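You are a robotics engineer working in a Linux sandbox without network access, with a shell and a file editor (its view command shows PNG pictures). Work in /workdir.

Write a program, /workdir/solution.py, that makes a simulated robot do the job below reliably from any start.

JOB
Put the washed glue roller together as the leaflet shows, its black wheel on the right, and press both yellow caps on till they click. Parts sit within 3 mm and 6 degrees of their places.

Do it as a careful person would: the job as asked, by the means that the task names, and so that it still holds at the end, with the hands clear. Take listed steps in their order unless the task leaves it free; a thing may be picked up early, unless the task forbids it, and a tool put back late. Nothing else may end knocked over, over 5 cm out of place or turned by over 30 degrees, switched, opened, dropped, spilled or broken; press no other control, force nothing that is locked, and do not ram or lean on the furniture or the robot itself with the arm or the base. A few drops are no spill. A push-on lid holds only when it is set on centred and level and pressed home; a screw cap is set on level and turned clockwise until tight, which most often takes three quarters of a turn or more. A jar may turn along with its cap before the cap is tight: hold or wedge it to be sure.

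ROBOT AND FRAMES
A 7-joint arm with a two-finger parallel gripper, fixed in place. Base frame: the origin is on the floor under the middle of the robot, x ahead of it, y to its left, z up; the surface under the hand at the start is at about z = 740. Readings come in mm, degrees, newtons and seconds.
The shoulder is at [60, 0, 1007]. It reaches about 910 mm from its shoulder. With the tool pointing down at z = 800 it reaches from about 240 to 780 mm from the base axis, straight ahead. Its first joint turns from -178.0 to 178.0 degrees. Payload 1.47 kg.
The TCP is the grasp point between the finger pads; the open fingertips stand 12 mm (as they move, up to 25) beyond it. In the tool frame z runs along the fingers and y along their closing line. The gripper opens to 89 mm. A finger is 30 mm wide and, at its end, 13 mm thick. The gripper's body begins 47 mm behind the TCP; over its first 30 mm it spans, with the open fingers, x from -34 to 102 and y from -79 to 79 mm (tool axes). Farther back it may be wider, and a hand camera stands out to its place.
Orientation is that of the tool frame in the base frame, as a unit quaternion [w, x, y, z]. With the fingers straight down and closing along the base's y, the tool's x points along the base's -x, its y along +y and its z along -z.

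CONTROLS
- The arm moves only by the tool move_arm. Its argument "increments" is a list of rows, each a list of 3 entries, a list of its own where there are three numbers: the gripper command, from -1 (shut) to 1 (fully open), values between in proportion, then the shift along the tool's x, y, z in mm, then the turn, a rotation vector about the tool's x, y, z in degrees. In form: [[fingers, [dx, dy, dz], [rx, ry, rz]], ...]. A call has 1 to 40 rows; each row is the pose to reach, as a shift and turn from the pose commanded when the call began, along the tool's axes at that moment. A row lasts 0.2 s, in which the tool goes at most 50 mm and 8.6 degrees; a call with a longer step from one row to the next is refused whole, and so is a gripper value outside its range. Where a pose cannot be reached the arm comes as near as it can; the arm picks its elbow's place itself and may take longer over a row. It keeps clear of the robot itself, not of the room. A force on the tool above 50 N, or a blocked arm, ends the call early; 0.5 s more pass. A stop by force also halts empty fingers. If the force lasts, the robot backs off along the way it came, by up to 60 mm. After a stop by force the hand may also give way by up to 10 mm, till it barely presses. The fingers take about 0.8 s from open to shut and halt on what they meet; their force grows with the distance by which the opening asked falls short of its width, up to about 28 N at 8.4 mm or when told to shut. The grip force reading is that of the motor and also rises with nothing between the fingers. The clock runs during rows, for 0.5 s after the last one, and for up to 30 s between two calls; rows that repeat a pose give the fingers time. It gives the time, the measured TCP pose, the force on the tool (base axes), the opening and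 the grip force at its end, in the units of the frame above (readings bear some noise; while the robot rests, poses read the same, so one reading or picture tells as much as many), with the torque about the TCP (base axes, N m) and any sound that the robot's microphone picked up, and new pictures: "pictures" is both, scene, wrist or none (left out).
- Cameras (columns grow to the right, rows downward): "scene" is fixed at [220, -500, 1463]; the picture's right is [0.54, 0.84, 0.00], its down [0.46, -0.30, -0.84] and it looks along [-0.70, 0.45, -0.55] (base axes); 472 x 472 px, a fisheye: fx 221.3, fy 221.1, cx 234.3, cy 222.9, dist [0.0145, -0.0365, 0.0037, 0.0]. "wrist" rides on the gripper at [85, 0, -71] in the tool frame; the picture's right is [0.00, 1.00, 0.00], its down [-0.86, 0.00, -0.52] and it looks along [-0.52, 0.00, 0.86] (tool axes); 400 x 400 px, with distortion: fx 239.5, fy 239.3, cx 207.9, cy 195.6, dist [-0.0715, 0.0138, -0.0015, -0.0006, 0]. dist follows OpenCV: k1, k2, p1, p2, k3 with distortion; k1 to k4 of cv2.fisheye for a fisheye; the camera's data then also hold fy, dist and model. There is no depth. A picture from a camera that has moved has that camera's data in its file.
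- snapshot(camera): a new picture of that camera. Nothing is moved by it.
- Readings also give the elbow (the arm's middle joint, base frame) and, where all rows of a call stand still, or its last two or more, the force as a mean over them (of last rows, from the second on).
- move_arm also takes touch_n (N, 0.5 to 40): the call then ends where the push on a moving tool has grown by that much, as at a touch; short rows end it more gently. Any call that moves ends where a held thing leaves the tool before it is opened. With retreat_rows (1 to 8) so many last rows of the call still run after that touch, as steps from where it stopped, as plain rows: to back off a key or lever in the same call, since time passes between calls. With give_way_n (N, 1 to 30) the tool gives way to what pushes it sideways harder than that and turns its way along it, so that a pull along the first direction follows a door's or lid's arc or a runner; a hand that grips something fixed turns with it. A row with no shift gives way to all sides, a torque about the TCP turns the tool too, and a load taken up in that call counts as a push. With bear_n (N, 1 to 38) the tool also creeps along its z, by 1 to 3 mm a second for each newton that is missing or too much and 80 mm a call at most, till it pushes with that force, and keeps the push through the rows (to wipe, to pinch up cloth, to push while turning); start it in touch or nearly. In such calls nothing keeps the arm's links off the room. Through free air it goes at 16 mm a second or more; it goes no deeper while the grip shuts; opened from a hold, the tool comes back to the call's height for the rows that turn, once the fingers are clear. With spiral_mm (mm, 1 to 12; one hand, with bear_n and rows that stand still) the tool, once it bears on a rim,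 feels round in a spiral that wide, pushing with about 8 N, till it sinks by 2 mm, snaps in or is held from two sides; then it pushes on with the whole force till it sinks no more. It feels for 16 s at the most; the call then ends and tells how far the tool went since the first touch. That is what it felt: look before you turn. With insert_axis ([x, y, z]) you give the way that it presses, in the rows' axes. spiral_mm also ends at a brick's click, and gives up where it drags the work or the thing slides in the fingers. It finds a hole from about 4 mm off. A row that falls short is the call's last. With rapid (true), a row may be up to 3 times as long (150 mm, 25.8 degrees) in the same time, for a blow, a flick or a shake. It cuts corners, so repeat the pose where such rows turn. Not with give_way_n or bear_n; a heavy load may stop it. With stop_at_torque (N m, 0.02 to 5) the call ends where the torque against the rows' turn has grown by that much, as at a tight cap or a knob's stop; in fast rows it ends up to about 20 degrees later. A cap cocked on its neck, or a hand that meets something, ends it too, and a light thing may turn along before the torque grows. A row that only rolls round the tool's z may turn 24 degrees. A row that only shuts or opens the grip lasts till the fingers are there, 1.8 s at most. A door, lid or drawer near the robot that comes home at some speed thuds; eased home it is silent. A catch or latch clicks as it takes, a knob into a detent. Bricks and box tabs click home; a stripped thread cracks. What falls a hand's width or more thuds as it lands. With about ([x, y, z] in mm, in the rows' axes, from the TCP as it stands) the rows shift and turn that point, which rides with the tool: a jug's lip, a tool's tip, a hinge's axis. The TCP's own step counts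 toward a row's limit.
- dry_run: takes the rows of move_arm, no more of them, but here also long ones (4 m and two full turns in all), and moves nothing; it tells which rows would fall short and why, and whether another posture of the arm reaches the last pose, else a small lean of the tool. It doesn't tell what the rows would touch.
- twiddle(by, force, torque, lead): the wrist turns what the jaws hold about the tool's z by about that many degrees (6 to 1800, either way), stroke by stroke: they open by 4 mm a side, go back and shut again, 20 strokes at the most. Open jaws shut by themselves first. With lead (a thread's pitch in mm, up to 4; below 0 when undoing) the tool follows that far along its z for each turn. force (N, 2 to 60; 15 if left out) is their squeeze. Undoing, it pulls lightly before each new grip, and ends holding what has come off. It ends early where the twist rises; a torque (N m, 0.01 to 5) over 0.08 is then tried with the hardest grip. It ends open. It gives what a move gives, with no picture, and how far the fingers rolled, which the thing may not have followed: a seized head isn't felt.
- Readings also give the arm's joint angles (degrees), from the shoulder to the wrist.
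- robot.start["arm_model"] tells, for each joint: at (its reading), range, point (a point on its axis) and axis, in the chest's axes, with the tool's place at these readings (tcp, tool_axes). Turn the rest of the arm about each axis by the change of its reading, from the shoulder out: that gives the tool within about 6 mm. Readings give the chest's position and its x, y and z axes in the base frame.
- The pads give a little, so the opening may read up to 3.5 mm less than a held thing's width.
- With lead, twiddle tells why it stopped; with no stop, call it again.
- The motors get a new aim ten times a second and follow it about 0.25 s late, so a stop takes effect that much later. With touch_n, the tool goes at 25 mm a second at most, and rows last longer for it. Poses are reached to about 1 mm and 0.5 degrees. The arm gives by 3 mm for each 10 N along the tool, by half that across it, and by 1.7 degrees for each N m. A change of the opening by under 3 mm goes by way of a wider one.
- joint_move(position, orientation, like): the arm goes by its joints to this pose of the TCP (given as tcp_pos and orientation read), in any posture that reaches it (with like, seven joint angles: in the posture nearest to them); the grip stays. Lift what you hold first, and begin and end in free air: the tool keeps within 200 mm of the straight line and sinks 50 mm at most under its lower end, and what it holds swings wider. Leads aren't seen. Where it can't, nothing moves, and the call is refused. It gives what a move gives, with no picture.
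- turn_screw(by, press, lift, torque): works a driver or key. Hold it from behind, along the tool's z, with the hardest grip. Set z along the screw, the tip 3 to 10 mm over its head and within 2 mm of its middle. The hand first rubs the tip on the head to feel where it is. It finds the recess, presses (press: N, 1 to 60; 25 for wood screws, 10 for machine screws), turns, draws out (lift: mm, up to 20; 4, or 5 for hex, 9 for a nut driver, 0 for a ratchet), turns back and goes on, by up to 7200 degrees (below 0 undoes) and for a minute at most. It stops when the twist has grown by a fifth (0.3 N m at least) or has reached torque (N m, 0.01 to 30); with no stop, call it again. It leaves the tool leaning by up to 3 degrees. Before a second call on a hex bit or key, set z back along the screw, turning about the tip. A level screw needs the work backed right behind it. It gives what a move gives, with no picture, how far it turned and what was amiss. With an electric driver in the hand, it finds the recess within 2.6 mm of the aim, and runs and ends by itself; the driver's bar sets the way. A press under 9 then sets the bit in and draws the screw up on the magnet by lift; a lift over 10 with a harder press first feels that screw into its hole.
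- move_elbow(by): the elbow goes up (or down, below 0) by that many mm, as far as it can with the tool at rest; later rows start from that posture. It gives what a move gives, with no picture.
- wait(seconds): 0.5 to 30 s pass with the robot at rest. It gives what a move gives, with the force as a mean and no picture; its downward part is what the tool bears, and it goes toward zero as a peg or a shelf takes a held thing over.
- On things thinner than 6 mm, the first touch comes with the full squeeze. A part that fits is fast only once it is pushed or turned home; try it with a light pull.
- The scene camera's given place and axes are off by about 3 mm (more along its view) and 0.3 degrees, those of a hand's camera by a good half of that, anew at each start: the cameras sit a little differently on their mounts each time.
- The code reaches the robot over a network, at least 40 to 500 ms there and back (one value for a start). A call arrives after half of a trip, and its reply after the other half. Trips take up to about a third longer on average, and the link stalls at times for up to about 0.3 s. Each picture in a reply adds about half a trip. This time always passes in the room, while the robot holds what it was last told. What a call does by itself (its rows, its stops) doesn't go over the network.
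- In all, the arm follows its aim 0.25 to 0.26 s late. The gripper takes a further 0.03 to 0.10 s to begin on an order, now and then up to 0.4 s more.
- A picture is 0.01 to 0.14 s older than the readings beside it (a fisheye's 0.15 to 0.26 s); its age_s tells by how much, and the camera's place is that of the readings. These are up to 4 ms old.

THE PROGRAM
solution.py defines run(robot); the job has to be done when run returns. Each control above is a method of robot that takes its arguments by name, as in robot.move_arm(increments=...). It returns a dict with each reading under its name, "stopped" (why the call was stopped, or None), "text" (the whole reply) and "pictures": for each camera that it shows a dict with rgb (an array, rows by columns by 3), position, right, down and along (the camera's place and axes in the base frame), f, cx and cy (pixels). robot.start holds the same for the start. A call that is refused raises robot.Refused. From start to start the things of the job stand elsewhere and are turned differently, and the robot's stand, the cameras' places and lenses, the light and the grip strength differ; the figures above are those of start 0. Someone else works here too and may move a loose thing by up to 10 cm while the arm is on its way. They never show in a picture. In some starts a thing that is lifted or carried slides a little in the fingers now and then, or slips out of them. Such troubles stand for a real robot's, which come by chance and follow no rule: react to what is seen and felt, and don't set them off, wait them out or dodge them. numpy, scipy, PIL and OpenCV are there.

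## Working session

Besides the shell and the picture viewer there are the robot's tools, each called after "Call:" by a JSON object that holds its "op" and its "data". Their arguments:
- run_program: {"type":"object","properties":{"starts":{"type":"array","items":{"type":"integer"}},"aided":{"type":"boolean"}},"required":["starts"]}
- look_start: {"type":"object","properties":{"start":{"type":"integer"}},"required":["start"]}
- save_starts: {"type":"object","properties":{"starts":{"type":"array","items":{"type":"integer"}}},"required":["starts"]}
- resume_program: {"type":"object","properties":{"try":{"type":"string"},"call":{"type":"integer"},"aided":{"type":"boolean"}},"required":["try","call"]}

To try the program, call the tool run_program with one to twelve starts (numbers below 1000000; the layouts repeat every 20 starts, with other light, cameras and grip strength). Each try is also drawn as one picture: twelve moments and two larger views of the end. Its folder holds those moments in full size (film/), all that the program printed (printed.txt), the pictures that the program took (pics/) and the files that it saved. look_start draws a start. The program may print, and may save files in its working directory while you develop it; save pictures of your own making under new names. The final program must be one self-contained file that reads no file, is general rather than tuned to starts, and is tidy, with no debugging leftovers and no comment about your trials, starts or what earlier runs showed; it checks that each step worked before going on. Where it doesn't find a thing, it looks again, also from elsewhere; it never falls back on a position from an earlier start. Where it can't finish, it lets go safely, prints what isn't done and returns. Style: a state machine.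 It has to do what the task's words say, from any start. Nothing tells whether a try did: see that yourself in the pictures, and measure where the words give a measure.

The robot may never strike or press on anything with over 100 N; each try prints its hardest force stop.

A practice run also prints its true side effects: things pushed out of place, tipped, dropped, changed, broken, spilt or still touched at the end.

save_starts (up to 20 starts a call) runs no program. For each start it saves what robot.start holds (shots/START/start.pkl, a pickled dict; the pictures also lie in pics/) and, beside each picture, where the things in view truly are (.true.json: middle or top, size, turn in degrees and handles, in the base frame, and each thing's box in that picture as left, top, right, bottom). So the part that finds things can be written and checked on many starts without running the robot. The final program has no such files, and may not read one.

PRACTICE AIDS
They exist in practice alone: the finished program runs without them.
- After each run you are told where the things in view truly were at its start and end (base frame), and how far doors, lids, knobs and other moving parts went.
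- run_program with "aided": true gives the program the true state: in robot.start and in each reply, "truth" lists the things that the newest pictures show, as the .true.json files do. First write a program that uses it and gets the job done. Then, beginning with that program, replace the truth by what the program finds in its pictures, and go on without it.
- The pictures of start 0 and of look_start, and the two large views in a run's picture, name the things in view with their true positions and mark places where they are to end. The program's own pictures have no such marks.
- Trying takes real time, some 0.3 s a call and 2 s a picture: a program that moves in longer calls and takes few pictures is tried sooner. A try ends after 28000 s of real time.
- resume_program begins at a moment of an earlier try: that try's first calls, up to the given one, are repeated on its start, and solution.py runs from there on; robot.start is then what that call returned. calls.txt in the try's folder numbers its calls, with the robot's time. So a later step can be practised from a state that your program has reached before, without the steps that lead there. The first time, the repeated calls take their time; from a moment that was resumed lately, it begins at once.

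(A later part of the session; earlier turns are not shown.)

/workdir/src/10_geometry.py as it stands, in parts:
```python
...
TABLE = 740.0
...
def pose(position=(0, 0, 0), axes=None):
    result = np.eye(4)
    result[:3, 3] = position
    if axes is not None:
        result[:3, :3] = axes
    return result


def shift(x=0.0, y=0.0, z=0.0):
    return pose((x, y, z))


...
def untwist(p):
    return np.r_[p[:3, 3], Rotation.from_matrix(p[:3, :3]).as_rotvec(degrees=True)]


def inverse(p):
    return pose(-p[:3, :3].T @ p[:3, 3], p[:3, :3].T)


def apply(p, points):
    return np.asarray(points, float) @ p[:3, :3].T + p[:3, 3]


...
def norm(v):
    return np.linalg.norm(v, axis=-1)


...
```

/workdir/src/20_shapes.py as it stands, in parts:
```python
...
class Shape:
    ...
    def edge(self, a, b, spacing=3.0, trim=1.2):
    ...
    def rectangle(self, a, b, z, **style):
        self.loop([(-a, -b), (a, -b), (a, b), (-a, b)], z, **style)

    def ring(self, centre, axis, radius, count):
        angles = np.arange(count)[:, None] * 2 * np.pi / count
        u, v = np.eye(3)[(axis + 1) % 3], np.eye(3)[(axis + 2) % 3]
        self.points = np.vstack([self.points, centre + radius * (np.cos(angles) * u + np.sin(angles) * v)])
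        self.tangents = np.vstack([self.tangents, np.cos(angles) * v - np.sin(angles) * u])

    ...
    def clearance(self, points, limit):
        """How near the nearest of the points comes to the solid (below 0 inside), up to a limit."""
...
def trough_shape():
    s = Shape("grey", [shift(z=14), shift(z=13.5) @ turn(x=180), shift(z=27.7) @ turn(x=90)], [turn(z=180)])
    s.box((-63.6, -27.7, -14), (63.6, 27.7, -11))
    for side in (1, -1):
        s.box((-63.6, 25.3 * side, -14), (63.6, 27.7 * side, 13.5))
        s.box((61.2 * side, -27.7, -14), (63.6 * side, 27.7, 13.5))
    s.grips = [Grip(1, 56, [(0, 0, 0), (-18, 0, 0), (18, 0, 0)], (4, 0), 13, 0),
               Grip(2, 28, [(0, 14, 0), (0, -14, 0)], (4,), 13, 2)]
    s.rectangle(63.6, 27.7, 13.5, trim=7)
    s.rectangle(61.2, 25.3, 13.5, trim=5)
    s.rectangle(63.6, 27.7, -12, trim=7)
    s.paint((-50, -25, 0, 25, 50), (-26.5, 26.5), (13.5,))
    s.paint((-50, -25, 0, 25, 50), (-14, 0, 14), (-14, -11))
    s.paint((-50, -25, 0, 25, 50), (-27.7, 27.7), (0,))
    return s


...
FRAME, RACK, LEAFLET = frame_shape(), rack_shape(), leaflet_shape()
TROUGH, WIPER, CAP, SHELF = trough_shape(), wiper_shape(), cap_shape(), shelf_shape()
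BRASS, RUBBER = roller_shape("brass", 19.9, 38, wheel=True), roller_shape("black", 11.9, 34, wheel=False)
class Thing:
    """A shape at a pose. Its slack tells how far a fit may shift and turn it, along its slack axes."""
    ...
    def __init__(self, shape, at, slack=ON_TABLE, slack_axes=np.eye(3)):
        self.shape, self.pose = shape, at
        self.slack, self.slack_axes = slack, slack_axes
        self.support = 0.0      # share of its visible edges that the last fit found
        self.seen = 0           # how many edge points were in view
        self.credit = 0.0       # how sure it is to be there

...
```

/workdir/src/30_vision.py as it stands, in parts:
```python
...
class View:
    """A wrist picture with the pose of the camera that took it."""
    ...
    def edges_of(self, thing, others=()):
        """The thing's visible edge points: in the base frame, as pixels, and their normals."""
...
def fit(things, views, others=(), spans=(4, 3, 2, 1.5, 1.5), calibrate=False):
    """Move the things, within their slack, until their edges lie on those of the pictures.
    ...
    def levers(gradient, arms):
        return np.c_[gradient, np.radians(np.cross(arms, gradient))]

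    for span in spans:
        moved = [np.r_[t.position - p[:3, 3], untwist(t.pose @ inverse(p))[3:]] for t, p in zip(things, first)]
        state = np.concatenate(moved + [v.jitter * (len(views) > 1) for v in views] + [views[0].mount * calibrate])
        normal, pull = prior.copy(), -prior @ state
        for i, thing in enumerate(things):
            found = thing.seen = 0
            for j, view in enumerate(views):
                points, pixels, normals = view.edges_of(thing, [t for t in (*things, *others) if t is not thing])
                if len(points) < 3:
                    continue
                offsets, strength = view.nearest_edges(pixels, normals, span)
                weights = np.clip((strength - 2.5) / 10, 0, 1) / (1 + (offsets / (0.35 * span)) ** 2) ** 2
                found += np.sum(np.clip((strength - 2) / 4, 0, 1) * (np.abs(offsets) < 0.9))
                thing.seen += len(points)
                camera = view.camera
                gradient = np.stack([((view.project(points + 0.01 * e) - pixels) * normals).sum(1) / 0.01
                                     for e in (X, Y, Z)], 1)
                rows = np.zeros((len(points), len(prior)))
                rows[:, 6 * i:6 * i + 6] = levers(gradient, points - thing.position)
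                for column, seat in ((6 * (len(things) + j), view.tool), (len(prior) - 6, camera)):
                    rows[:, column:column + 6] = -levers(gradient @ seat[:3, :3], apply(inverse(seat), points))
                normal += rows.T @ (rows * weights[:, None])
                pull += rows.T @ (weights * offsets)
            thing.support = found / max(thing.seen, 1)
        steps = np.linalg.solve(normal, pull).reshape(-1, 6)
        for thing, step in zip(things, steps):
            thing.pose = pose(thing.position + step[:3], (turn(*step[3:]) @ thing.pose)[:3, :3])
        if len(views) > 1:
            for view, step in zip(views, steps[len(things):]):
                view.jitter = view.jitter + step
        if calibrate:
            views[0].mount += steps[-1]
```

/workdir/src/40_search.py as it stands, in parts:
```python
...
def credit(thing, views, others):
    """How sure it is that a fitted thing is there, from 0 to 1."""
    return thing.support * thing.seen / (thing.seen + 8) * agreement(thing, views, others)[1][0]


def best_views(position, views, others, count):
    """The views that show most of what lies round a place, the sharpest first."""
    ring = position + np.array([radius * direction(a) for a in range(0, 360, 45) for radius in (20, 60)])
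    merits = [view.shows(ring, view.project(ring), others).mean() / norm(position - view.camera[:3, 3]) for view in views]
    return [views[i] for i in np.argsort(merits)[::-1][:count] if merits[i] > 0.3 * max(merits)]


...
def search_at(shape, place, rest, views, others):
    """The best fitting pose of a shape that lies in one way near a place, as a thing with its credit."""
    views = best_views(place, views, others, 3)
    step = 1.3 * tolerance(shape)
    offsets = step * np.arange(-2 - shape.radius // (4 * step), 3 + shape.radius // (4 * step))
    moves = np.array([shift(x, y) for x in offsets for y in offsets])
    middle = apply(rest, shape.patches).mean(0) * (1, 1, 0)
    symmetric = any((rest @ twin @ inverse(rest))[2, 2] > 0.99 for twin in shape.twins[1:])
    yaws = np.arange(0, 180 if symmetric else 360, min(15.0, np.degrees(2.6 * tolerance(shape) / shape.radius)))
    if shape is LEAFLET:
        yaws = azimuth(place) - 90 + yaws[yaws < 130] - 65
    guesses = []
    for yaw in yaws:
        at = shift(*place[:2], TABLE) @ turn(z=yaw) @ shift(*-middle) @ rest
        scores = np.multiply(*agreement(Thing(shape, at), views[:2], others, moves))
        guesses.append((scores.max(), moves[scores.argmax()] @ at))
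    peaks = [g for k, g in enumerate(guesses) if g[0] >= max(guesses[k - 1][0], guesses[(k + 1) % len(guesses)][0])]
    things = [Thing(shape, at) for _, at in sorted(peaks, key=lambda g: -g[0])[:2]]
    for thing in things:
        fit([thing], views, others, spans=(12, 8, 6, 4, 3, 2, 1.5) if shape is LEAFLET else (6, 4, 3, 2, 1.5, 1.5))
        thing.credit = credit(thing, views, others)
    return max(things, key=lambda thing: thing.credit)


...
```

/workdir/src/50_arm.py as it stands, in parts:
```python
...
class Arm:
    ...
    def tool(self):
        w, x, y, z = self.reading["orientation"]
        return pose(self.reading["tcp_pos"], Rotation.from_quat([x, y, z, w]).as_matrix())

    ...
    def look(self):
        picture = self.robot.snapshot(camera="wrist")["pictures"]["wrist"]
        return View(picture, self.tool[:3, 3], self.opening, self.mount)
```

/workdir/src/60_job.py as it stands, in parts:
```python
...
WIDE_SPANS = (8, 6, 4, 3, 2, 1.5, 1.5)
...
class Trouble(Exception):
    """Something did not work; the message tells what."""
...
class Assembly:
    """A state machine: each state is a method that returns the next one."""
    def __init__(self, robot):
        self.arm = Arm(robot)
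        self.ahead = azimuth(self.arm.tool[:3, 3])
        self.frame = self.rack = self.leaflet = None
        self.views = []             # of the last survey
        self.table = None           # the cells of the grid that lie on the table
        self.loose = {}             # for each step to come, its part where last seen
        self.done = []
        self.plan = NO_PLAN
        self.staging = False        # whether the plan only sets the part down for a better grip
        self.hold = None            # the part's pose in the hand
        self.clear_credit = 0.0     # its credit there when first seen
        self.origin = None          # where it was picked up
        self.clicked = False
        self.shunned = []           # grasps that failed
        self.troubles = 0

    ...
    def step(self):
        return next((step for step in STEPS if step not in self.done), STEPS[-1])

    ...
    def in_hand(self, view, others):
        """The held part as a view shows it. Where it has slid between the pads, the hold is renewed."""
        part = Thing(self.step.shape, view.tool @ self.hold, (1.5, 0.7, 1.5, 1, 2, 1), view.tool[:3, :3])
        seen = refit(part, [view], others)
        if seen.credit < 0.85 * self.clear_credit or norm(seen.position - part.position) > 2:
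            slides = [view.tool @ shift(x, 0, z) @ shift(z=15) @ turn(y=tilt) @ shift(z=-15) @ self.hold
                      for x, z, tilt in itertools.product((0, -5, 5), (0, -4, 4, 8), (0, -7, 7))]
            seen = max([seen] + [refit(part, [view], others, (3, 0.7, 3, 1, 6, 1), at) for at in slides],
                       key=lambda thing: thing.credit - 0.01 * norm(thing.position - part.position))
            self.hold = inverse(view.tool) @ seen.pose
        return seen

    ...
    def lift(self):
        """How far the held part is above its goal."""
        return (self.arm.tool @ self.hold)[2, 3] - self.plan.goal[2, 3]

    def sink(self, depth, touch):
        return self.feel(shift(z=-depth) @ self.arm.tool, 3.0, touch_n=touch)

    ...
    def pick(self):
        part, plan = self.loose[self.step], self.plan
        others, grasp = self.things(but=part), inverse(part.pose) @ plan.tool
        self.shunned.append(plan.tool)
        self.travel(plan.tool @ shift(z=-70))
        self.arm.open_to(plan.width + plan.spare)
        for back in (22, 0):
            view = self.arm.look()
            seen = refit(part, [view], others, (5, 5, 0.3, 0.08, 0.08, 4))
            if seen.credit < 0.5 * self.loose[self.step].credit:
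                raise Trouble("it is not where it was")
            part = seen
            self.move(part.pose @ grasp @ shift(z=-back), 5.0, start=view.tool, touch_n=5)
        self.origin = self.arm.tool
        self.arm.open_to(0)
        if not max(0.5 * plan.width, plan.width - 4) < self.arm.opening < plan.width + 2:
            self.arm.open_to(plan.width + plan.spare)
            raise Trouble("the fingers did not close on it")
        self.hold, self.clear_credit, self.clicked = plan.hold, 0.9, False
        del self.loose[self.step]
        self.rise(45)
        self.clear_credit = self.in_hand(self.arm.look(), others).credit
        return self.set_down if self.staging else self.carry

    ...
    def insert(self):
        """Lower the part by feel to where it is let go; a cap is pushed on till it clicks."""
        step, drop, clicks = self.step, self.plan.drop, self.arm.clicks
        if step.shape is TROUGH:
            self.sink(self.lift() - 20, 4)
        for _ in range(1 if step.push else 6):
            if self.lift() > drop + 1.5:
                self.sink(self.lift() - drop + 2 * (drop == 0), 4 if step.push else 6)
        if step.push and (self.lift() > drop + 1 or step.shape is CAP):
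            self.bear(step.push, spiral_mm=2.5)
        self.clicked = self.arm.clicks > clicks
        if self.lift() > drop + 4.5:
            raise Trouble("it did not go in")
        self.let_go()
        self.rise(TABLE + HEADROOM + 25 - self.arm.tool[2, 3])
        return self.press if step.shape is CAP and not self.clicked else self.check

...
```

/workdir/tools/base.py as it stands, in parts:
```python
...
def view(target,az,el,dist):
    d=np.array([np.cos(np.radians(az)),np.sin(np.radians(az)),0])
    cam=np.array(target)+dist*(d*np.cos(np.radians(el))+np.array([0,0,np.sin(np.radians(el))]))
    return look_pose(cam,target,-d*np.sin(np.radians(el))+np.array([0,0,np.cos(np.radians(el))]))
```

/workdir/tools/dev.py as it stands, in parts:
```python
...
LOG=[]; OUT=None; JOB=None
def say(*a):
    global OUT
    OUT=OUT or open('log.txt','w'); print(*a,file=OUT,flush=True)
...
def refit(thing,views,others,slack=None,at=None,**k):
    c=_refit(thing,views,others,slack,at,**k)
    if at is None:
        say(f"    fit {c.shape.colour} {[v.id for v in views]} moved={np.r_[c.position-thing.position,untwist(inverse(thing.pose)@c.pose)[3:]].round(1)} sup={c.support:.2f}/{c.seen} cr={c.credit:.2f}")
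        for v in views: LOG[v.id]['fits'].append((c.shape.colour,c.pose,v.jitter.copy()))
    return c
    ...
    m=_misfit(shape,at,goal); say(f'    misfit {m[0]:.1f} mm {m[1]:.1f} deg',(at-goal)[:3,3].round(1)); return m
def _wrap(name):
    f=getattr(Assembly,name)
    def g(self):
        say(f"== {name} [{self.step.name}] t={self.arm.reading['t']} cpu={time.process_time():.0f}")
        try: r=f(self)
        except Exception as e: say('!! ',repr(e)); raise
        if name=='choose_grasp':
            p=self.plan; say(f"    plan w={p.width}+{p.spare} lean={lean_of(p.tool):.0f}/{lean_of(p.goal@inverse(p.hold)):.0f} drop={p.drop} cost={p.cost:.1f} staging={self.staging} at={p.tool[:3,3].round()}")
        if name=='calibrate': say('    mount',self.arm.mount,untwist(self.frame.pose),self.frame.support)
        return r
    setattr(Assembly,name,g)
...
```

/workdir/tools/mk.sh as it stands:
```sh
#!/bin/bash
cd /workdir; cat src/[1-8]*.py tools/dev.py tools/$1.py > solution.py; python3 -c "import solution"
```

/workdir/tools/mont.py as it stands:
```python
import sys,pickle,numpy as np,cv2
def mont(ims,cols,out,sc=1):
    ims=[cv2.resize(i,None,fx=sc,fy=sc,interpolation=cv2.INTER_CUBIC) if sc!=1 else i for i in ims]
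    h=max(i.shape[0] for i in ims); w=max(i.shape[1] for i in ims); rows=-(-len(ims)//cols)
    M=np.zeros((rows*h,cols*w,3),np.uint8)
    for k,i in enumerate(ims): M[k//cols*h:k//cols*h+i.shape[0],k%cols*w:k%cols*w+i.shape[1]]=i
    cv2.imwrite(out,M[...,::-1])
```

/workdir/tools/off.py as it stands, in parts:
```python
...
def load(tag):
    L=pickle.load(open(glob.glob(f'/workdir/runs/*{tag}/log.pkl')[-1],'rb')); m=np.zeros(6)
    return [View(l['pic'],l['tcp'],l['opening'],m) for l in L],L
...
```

View /workdir/out/a.png

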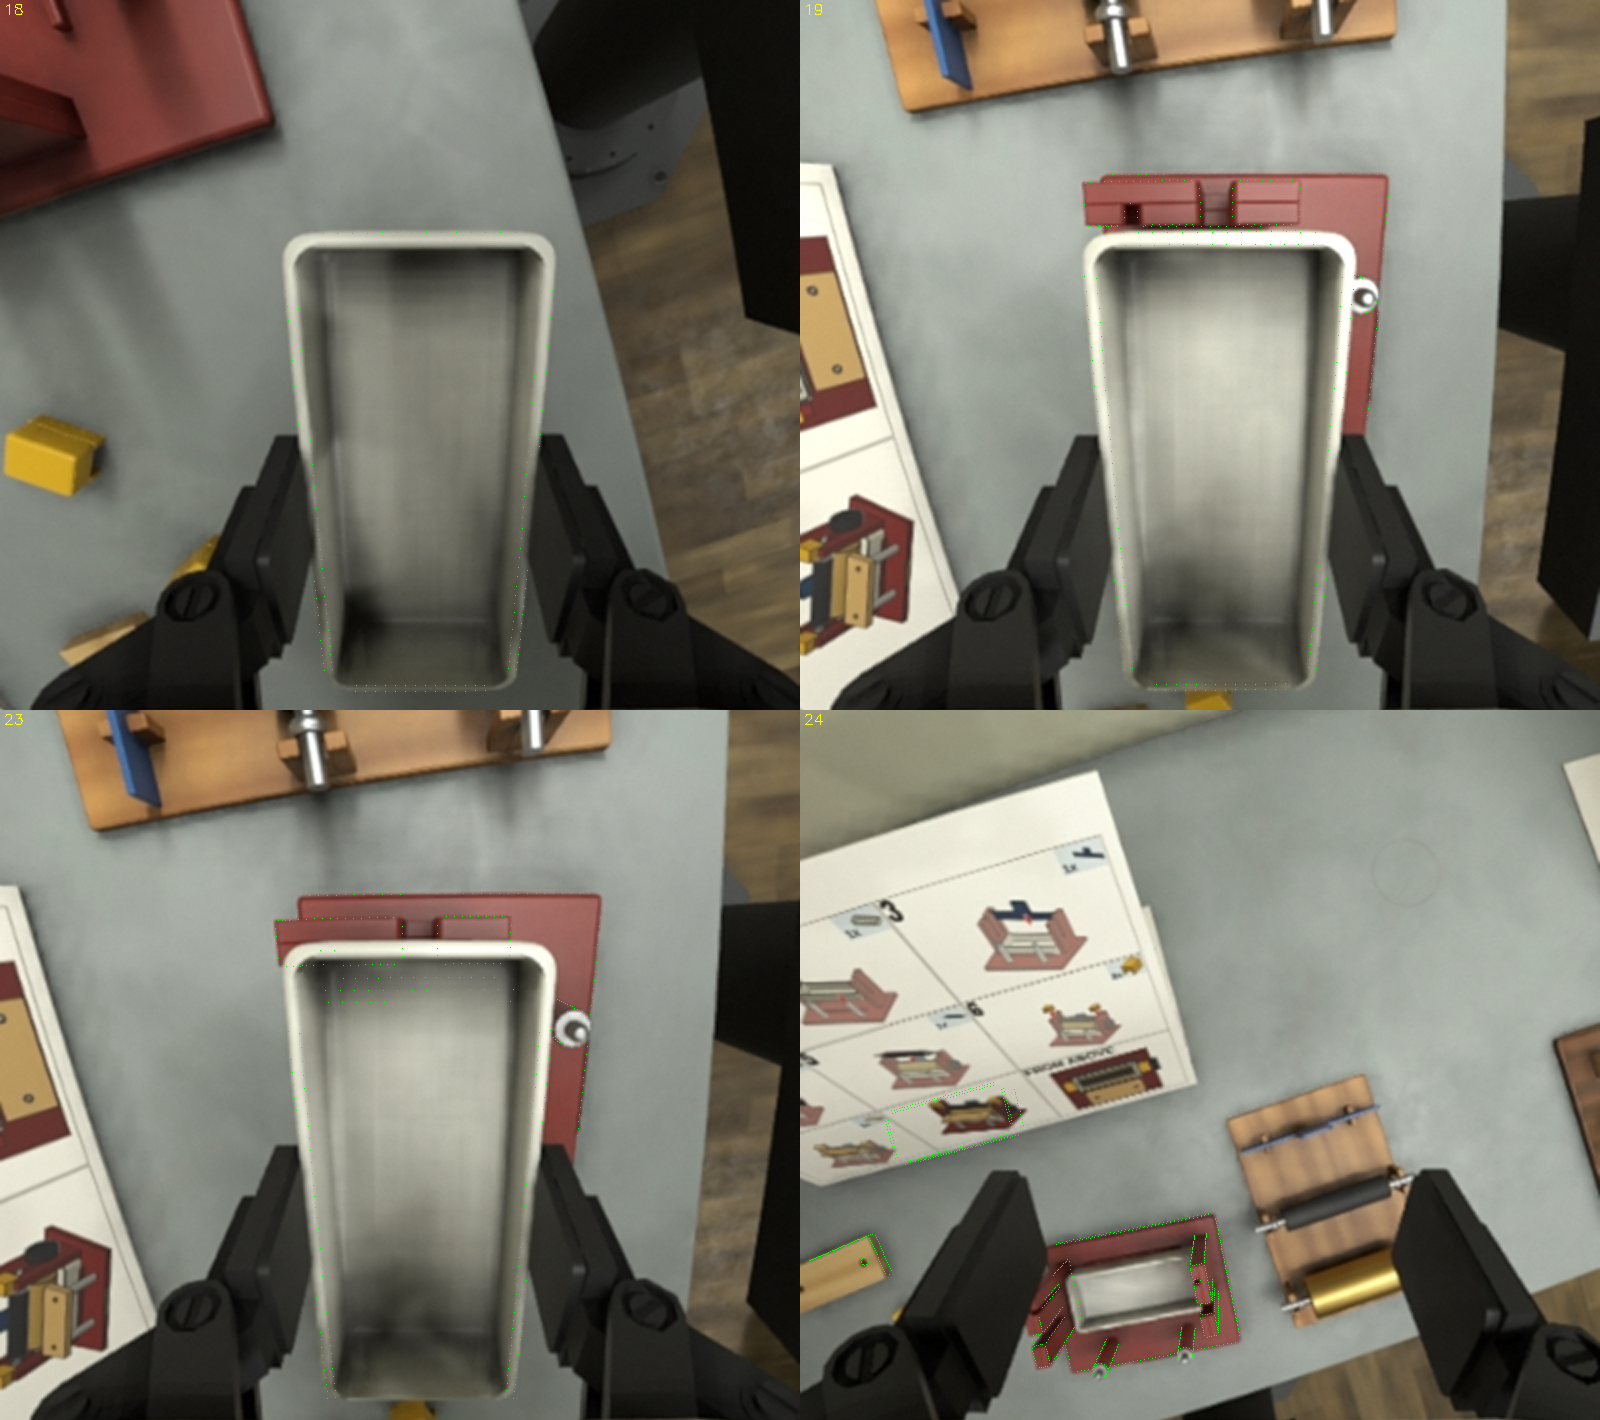

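```bash
cd /workdir && export OMP_NUM_THREADS=1 OPENBLAS_NUM_THREADS=1 && cat >> tools/off.py <<'E'
BY={s.colour:s for s in (FRAME,RACK,LEAFLET,TROUGH,WIPER,CAP,SHELF,BRASS,RUBBER)}
def loadrun(tag): return pickle.load(open(sorted(glob.glob(f'/workdir/runs/*{tag}*/log.pkl'))[-1],'rb'))
def mkview(l): return View(l['pic'],l['tcp'],l['opening'],l['mount'].copy())
def known(l): return [Thing(BY[c],p) for c,p in l['things']]
def bigdraw(v,things,sc,others=(),col=(255,0,0)):
    im=cv2.resize(v.data['rgb'],None,fx=sc,fy=sc,interpolation=cv2.INTER_CUBIC)
    for t in things:
        _,px,_=v.edges_of(t,[o for o in (*things,*others) if o is not t])
        for p in np.round((px+.5)*sc-.5).astype(int): cv2.circle(im,(int(p[0]),int(p[1])),1,col,-1)
    return im[:int(355*sc)]
E
cat > tools/t9.py <<'E'
exec(open('/workdir/tools/off.py').read())
L=loadrun('013_')
for i in (18,19,20,21,22,23): print(i,untwist(inverse(L[18]['hold'])@L[i]['hold']))
ims=[]
for i in (18,19):
    v=mkview(L[i]); 
    for dx in (-4,-2,0,2,4):
      for dz in (-3,0,3):
        t=Thing(TROUGH,v.tool@L[18]['hold']@shift(dx,0,dz),(1.5,.7,1.5,1,2,1),v.tool[:3,:3]); fit([t],[v],[],WIDE_SPANS)
        print(i,dx,dz,untwist(inverse(v.tool@L[18]['hold'])@t.pose),'%.2f %.2f'%(t.support,credit(t,[v],[])))
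    t=Thing(TROUGH,v.tool@L[18]['hold'],(1.5,.7,1.5,1,2,1),v.tool[:3,:3]); fit([t],[v],[],WIDE_SPANS)
    ims.append(bigdraw(v,[t],4)[420:,520:1150])
mont(ims,2,'out/a.png',1)
E
python3 tools/t9.py
```

```text
18 [0. 0. 0. 0. 0. 0.]
19 [-0.78 -0.36 -0.55  0.08 -0.52  0.23]
20 [ 4.94 -0.27 -1.04  0.15  0.25  0.24]
21 [ 8.53 -0.25 -1.01  0.16  0.13  0.26]
22 [ 8.4  -0.22 -0.96  0.22  0.14  0.27]
23 [ 8.4  -0.22 -0.96  0.22  0.14  0.27]
18 -4 -3 [-3.39 -0.37 -0.48  0.14 -0.75  0.21] 0.67 0.57
18 -4 0 [-3.19 -0.55  0.21  0.02 -1.62 -0.04] 0.70 0.58
18 -4 3 [-3.66  0.6   3.4  -0.21  0.03  0.06] 0.51 0.41
18 -2 -3 [-0.85 -0.32 -0.62  0.07 -0.58  0.27] 0.77 0.65
18 -2 0 [-0.89 -0.36 -0.55  0.06 -0.61  0.23] 0.76 0.65
18 -2 3 [-0.96  0.55  2.73 -0.1   1.02 -0.05] 0.64 0.57
18 0 -3 [-0.53 -0.3  -0.68  0.07 -0.33  0.31] 0.77 0.65
18 0 0 [-0.78 -0.36 -0.55  0.08 -0.52  0.23] 0.75 0.65
18 0 3 [-0.74  0.63  3.36 -0.19  0.12  0.08] 0.60 0.51
18 2 -3 [ 1.79 -0.14 -1.43  0.27  0.65  0.48] 0.74 0.63
18 2 0 [ 2.02 -0.27 -0.75  0.14 -0.26  0.33] 0.71 0.62
18 2 3 [ 2.37  0.43  4.77 -0.08 -2.45 -0.13] 0.63 0.52
18 4 -3 [ 3.36 -0.17 -1.22  0.21  0.34  0.44] 0.71 0.59
18 4 0 [ 3.29 -0.19 -1.14  0.22  0.31  0.41] 0.72 0.61
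18 4 3 [ 3.28  0.49  2.82 -0.18  1.21 -0.2 ] 0.59 0.50
19 -4 -3 [-3.65 -0.31 -1.02  0.06 -0.13  0.26] 0.74 0.43
19 -4 0 [-3.53 -0.35 -0.59 -0.06 -0.66  0.21] 0.78 0.49
19 -4 3 [-3.82  0.77  3.44 -0.25  0.12  0.21] 0.66 0.36
19 -2 -3 [-1.   -0.33 -0.89 -0.08 -0.39  0.25] 0.86 0.49
19 -2 0 [-1.02 -0.33 -0.71 -0.05 -0.48  0.22] 0.86 0.49
19 -2 3 [-0.99  0.65  2.71 -0.04  0.94  0.04] 0.70 0.39
19 0 -3 [-0.74 -0.29 -1.04  0.09  0.22  0.24] 0.81 0.47
19 0 0 [-0.73 -0.32 -0.71 -0.18 -0.16  0.24] 0.85 0.50
19 0 3 [-0.92  0.64  2.63 -0.01  0.87  0.04] 0.70 0.39
19 2 -3 [ 1.73 -0.26 -1.24  0.41  0.52  0.22] 0.79 0.44
19 2 0 [ 1.96 -0.31 -0.84 -0.1  -0.18  0.23] 0.82 0.46
19 2 3 [ 2.17  0.6   2.7  -0.15 -1.47  0.59] 0.63 0.34
19 4 -3 [ 3.2  -0.28 -1.16  0.16  0.29  0.24] 0.88 0.49
19 4 0 [ 3.19 -0.27 -1.09  0.18  0.32  0.24] 0.88 0.50
19 4 3 [ 3.29  0.33  1.47 -0.07  2.78 -0.44] 0.64 0.34
```

View /workdir/out/a.png

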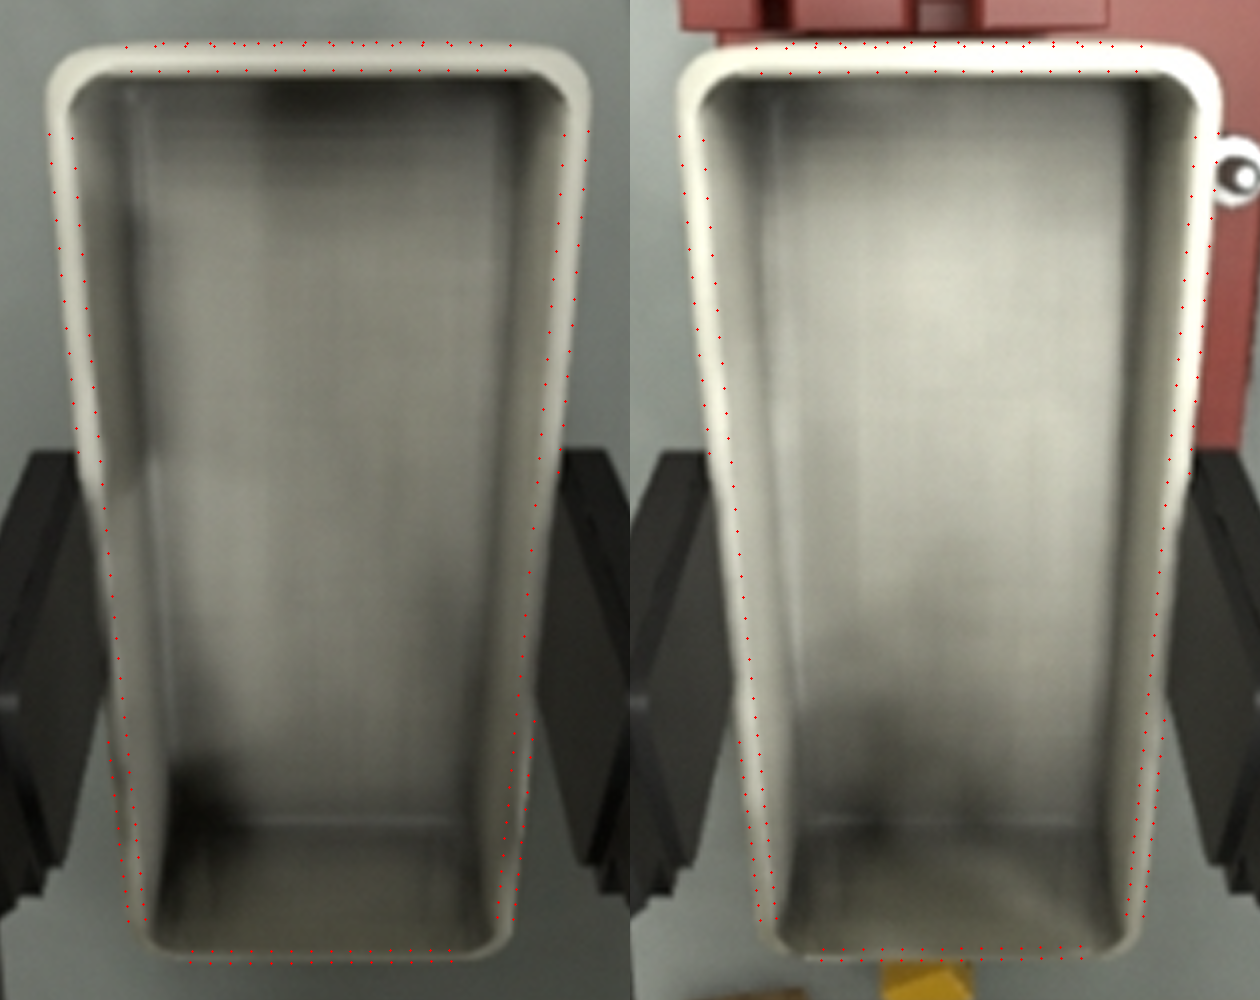

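```bash
cd /workdir && export OMP_NUM_THREADS=1 OPENBLAS_NUM_THREADS=1 && python3 - <<'E'
p='src/20_shapes.py'; s=open(p).read()
s=s.replace('''    def ring(self, centre, axis, radius, count):
        angles = np.arange(count)[:, None] * 2 * np.pi / count
''','''    def ring(self, centre, axis, radius, count, arc=(0, 360)):
        angles = np.radians(np.linspace(*arc, count, endpoint=False))[:, None]
''')
s=s.replace('''    s.rectangle(63.6, 27.7, 13.5, trim=7)
    s.rectangle(61.2, 25.3, 13.5, trim=5)
''','''    for x, y, radius in ((63.6, 27.7, 6.9), (61.2, 25.3, 4.5)):
        for side in (1, -1):
            s.edge((-56.7, y * side, 13.5), (56.7, y * side, 13.5), spacing=4)
            s.edge((x * side, -20.8, 13.5), (x * side, 20.8, 13.5), spacing=2)
        for angle, corner in zip(range(0, 360, 90), ((1, 1), (-1, 1), (-1, -1), (1, -1))):
            s.ring((56.7 * corner[0], 20.8 * corner[1], 13.5), 2, radius, 5, (angle + 9, angle + 99))
''')
s=s.replace("s.rectangle(63.6, 27.7, -12, trim=7)","s.rectangle(63.6, 27.7, -12, trim=7, spacing=4)")
s=s.replace('''        self.seen = 0           # how many edge points were in view
''','''        self.clarity = 0.0      # the same, faint edges counting for less
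        self.seen = 0           # how many edge points were in view
''')
open(p,'w').write(s)
p='src/30_vision.py'; s=open(p).read()
s=s.replace("found = thing.seen = 0","found = clear = thing.seen = 0")
s=s.replace('''                thing.seen += len(points)
''','''                clear += np.sum(strength / (strength + 15) * np.exp(-offsets ** 2))
                thing.seen += len(points)
''')
s=s.replace("thing.support = found / max(thing.seen, 1)","thing.support, thing.clarity = found / max(thing.seen, 1), clear / max(thing.seen, 1)")
open(p,'w').write(s)
p='tools/t9.py'; s=open(p).read()
s=s.replace("'%.2f %.2f'%(t.support,credit(t,[v],[]))","'%.2f %.2f'%(t.support,t.clarity)").replace("for dz in (-3,0,3)","for dz in (0,3)").replace("(18,19):","(18,19,23):").replace("mont(ims,2","mont(ims,3")
open(p,'w').write(s)
E
python3 tools/t9.py
```

```text
18 [0. 0. 0. 0. 0. 0.]
19 [-0.78 -0.36 -0.55  0.08 -0.52  0.23]
20 [ 4.94 -0.27 -1.04  0.15  0.25  0.24]
21 [ 8.53 -0.25 -1.01  0.16  0.13  0.26]
22 [ 8.4  -0.22 -0.96  0.22  0.14  0.27]
23 [ 8.4  -0.22 -0.96  0.22  0.14  0.27]
18 -4 0 [-3.19 -0.49  0.14  0.33 -1.66 -0.01] 0.67 0.39
18 -4 3 [-3.84  0.49  2.94 -0.2   0.77 -0.12] 0.59 0.35
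18 -2 0 [-0.89 -0.33 -0.51  0.22 -0.57  0.25] 0.76 0.45
18 -2 3 [-1.17  0.49  2.89 -0.05  1.04 -0.17] 0.61 0.37
18 0 0 [-0.68 -0.32 -0.5   0.24 -0.37  0.27] 0.74 0.45
18 0 3 [-0.96  0.48  2.71 -0.07  1.01 -0.12] 0.60 0.37
18 2 0 [ 2.02 -0.24 -0.72  0.25 -0.26  0.33] 0.66 0.40
18 2 3 [ 2.29  0.45  4.66 -0.08 -2.24 -0.08] 0.59 0.39
18 4 0 [ 3.38 -0.17 -1.15  0.28  0.4   0.42] 0.63 0.36
18 4 3 [ 3.29  0.49  2.78 -0.12  1.31 -0.19] 0.55 0.32
19 -4 0 [-3.46 -0.35 -0.4   0.11 -1.02  0.18] 0.60 0.39
19 -4 3 [-3.99  0.65  3.08 -0.44  0.8   0.04] 0.60 0.38
19 -2 0 [-1.07 -0.32 -0.6   0.05 -0.65  0.2 ] 0.79 0.49
19 -2 3 [-1.53  0.58  2.61 -0.2   1.92 -0.18] 0.62 0.40
19 0 0 [-0.62 -0.3  -0.6   0.07 -0.26  0.22] 0.78 0.49
19 0 3 [-0.93  0.61  2.48  0.12  0.76  0.1 ] 0.57 0.41
19 2 0 [ 1.75 -0.27 -1.08  0.11  0.4   0.24] 0.72 0.46
19 2 3 [ 1.82  0.69  3.   -0.09 -0.49  0.35] 0.56 0.39
19 4 0 [ 3.21 -0.32 -1.13 -0.12  0.41  0.21] 0.75 0.45
19 4 3 [ 3.02  0.27  1.35 -0.27  2.83 -0.45] 0.61 0.34
23 -4 0 [-3.4  -0.35 -0.31  0.08 -0.93  0.14] 0.63 0.40
23 -4 3 [-3.94  0.64  3.09 -0.43  0.86  0.03] 0.62 0.39
23 -2 0 [-0.97 -0.27 -0.62  0.32 -0.52  0.22] 0.77 0.49
23 -2 3 [-1.35  0.54  2.51 -0.2   1.89 -0.18] 0.55 0.38
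23 0 0 [-0.65 -0.27 -0.55  0.15 -0.24  0.24] 0.79 0.49
23 0 3 [-0.8   0.45  1.96  0.17  0.49  0.14] 0.52 0.37
23 2 0 [ 1.78 -0.29 -1.06 -0.01  0.4   0.23] 0.71 0.46
23 2 3 [ 1.93  0.66  2.91 -0.12 -0.79  0.43] 0.56 0.37
23 4 0 [ 3.22 -0.29 -1.16  0.13  0.44  0.21] 0.74 0.45
23 4 3 [ 3.22  0.36  1.75 -0.14  2.18 -0.31] 0.58 0.34
```

View /workdir/out/a.png

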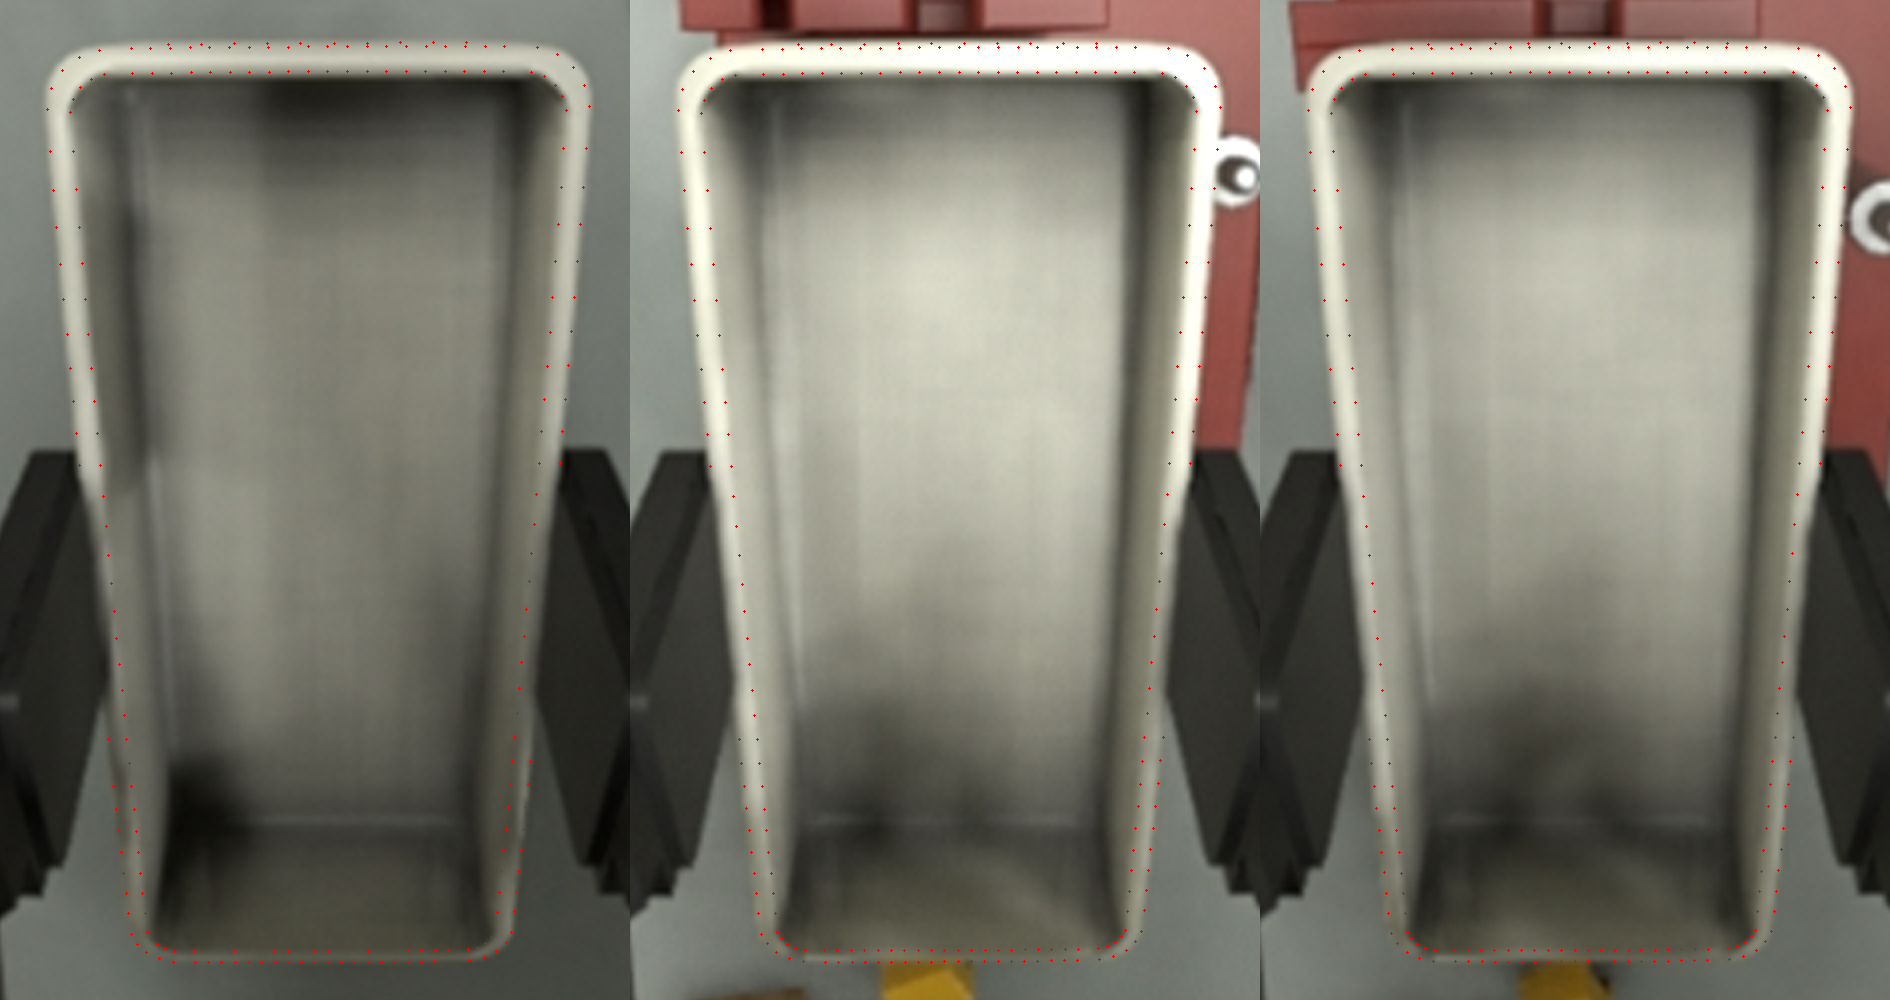

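```bash
cd /workdir && sed -n '91,135p' runs/013_start5/log.txt | grep -v "look #"
```

```text
    search red -> [402.1 -27.6 740.4] [  0.   0. -97.] sup=0.86 cr=0.76 4s
== calibrate [trough] t=159.4 cpu=43
    mount [-1.16  1.91 -1.62 -0.3   0.16  0.14] [402.6  -27.37 740.34   0.03  -0.05 -96.94] 0.8962963
== take_stock [trough] t=177.1 cpu=44
    search yellow -> [465.5 141.9 749.8] [-0.  0. 50.] sup=0.86 cr=0.57 1s
    search yellow -> [437.9 215.  749.8] [  0.   0. 113.] sup=0.83 cr=0.64 1s
    search beech -> [505.9 286.5 744.9] [-0.  0. 95.] sup=0.94 cr=0.91 1s
    search grey -> [616.1  99.4 754. ] [-0. -0. 86.] sup=0.59 cr=0.50 5s
== locate [trough] t=177.1 cpu=52
    fit grey [34, 35] moved=[ 0.  -0.3  0.  -0.  -0.   0.2] sup=0.58/296 cr=0.48
    fit grey [34, 35] moved=[ 2.1  0.3  3.7 -9.6 -0.9  0.1] sup=0.78/297 cr=0.70
    misfit 4.3 mm 9.7 deg [2.1 0.3 3.7]
== choose_grasp [trough] t=206.3 cpu=53
!!  Trouble('the hand has no room to grip it')
== recover [trough] t=206.3 cpu=124
   mv t=237.6 {'touch_n': 12} asked=[ 0.  0. 10.] went=[1.1 2.1 8.8] F=[0.1, -0.3, -0.3] w=88.8  
== locate [trough] t=237.6 cpu=124
    fit grey [36, 37] moved=[-0.3  0.2 -0.   0.  -0.   0.1] sup=0.78/261 cr=0.69
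    fit grey [36, 37] moved=[ 0.8 -0.2  1.  -4.   0.6  0. ] sup=0.75/227 cr=0.61
== choose_grasp [trough] t=258.9 cpu=125
!!  Trouble('the hand has no room to grip it')
== recover [trough] t=258.9 cpu=196
   mv t=290.2 {'touch_n': 12} asked=[ 0.  0. 10.] went=[1.2 0.4 9.9] F=[0.0, -0.5, 0.3] w=88.8  
== locate [trough] t=290.2 cpu=197
    fit grey [38, 39] moved=[ 0.2  0.3  0.   0.  -0.   0.1] sup=0.75/259 cr=0.66
    fit grey [38, 39] moved=[-0.2 -0.3  1.  -0.   0.5  0. ] sup=0.77/267 cr=0.67
== choose_grasp [trough] t=311.3 cpu=198
!!  Trouble('the hand has no room to grip it')
== recover [trough] t=311.3 cpu=290
   mv t=342.6 {'touch_n': 12} asked=[ 0.  0. 10.] went=[-0.9 -2.2  9.7] F=[0.4, -0.2, -1.0] w=88.8  
```

```bash
cd /workdir && python3 - <<'E'
p='src/60_job.py'; s=open(p).read()
s=s.replace('''        if seen.credit < 0.85 * self.clear_credit or norm(seen.position - part.position) > 2:
''','''        if seen.clarity < 0.85 * self.clarity or norm(seen.position - part.position) > 1.5:
''')
s=s.replace('''            seen = max([seen] + [refit(part, [view], others, (3, 0.7, 3, 1, 6, 1), at) for at in slides],
                       key=lambda thing: thing.credit - 0.01 * norm(thing.position - part.position))
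            self.hold = inverse(view.tool) @ seen.pose
''','''            slid = max((refit(part, [view], others, (3, 0.7, 3, 1, 6, 1), at) for at in slides),
                       key=lambda thing: thing.clarity * (1 - 0.005 * norm(thing.position - seen.position)))
            seen = slid if slid.clarity > 1.1 * seen.clarity else seen
            self.hold, self.clarity = inverse(view.tool) @ seen.pose, seen.clarity
''')
s=s.replace("self.clear_credit = 0.0     # its credit there when first seen","self.clarity = 0.0          # how clearly it was seen there")
s=s.replace("self.hold, self.clear_credit, self.clicked = plan.hold, 0.9, False","self.hold, self.clarity, self.clicked = plan.hold, np.inf, False")
s=s.replace("self.clear_credit = self.in_hand(self.arm.look(), others).credit","self.in_hand(self.arm.look(), others)")
s=s.replace('''        if step.push and (self.lift() > drop + 1 or step.shape is CAP):
''','''        if step.shape is TROUGH and self.lift() > 10:
            raise Trouble("it did not go in")
        if step.push and (self.lift() > drop + 1 or step.shape is CAP):
''')
s=s.replace('''        if step.shape is TROUGH:
            self.sink(self.lift() - 20, 4)
''','')
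s=s.replace('''            self.hold = None
            raise Trouble("it slipped out of the fingers")''','''            below = pose((*(self.arm.tool @ self.hold)[:2, 3], TABLE)) @ self.step.shape.rests[0]
            self.hold, self.loose[self.step] = None, Thing(self.step.shape, below)
            raise Trouble("it slipped out of the fingers")''')
open(p,'w').write(s)
p='src/40_search.py'; s=open(p).read()
s=s.replace('''        thing.credit = credit(thing, views, others)
    return max(things''','''        thing.credit = credit(thing, views, others) * (not overlaps(thing, others))
    return max(things''')
s=s.replace('''def best_views(''','''def overlaps(thing, others):
    """Whether a thing would stand deep inside one of the others."""
    points = apply(thing.pose, thing.shape.shell)
    return any(other.shape.clearance(apply(inverse(other.pose), points), 1.0) < -5 for other in others)


def best_views(''')
open(p,'w').write(s)
p='tools/dev.py'; s=open(p).read()
s=s.replace("cr={c.credit:.2f}\")\n        for v","cr={c.credit:.2f} cl={c.clarity:.2f}\")\n        for v")
s=s.replace("def _wrap(name):","""_in_hand=Assembly.in_hand
def _ih(self,view,others):
    h=self.hold; r=_in_hand(self,view,others)
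    if h is not self.hold:
        say('    HOLD',untwist(inverse(h)@self.hold).round(1),f'cl={r.clarity:.2f}'); LOG[view.id]['fits'].append((r.shape.colour,r.pose,view.jitter.copy()))
    return r
Assembly.in_hand=_ih
def _wrap(name):""")
open(p,'w').write(s)
E
tools/mk.sh none
```

```text
(no output)
```

Call:
{"op": "run_program", "data": {"starts": [5,7], "aided": true}}

```text
start 5: the program ran to its end; ended at 550 s after 184 calls; force stops 0; side effects: none; picture: runs/014_start5/film.png
truly, at the start (base frame, mm): roller frame middle [389.0, -26.0, 793.0], turned -97.0 degrees; glue trough middle [336.0, 273.0, 754.0], turned 69.0 degrees; glue wiper middle [498.0, -240.0, 774.0], turned -90.0 degrees; brass roller middle [344.0, -249.0, 778.0], turned -90.0 degrees; rubber roller middle [424.0, -240.0, 774.0], turned -90.0 degrees; feed shelf middle [507.0, 288.0, 745.0], turned -85.0 degrees; bearing cap middle [439.0, 217.0, 750.0], turned -69.0 degrees; bearing cap middle [467.0, 143.0, 750.0], turned -132.0 degrees; roller leaflet middle [686.0, 55.0, 873.0], turned -93.0 degrees
truly, at the end (base frame, mm): roller frame middle [389.0, -26.0, 793.0], turned -97.0 degrees; glue trough middle [401.0, -28.0, 766.0], turned -97.0 degrees; glue wiper middle [498.0, -240.0, 774.0], turned -90.0 degrees; brass roller middle [344.0, -249.0, 778.0], turned -90.0 degrees; rubber roller middle [424.0, -240.0, 774.0], turned -90.0 degrees; feed shelf middle [507.0, 288.0, 745.0], turned -85.0 degrees; bearing cap middle [439.0, 217.0, 750.0], turned -69.0 degrees; bearing cap middle [467.0, 143.0, 750.0], turned -132.0 degrees; roller leaflet middle [686.0, 55.0, 873.0], turned -93.0 degrees
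trough: it does not sit in its place
trough: it is not where it was
trough: the fingers did not close on it
trough: the hand has no room to grip it
trough: the fingers did not close on it
trough: the hand has no room to grip it
trough: the hand has no room to grip it
trough: the hand has no room to grip it
Not done: trough, wiper, brass roller, rubber roller, right cap, left cap, shelf

start 7: the program ran to its end; ended at 390 s after 144 calls; force stops 0; side effects: none; picture: runs/014_start7/film.png
truly, at the start (base frame, mm): roller frame middle [307.0, 409.0, 793.0], turned -31.0 degrees; glue trough middle [85.0, 459.0, 754.0], turned -67.0 degrees; glue wiper middle [522.0, 253.0, 774.0], turned -45.0 degrees; brass roller middle [419.0, 138.0, 778.0], turned -45.0 degrees; rubber roller middle [469.0, 201.0, 774.0], turned -45.0 degrees; feed shelf middle [145.0, 536.0, 745.0], turned -46.0 degrees; bearing cap middle [198.0, 643.0, 750.0], turned 154.0 degrees; bearing cap middle [231.0, 704.0, 750.0], turned -152.0 degrees
truly, at the end (base frame, mm): roller frame middle [307.0, 409.0, 793.0], turned -31.0 degrees; glue trough middle [314.0, 420.0, 766.0], turned 150.0 degrees; glue wiper middle [522.0, 253.0, 774.0], turned -45.0 degrees; brass roller middle [419.0, 138.0, 778.0], turned -45.0 degrees; rubber roller middle [469.0, 201.0, 774.0], turned -45.0 degrees; feed shelf middle [145.0, 536.0, 745.0], turned -46.0 degrees; bearing cap middle [198.0, 643.0, 750.0], turned 154.0 degrees; bearing cap middle [231.0, 704.0, 750.0], turned -152.0 degrees; roller leaflet middle [534.0, 537.0, 873.0], turned -39.0 degrees
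trough: it does not sit in its place
trough: the fingers did not close on it
trough: the fingers did not close on it
trough: the hand has no room to grip it
trough: the hand has no room to grip it
trough: the hand has no room to grip it
trough: the hand has no room to grip it
trough: the hand has no room to grip it
Not done: trough, wiper, brass roller, rubber roller, right cap, left cap, shelf
```

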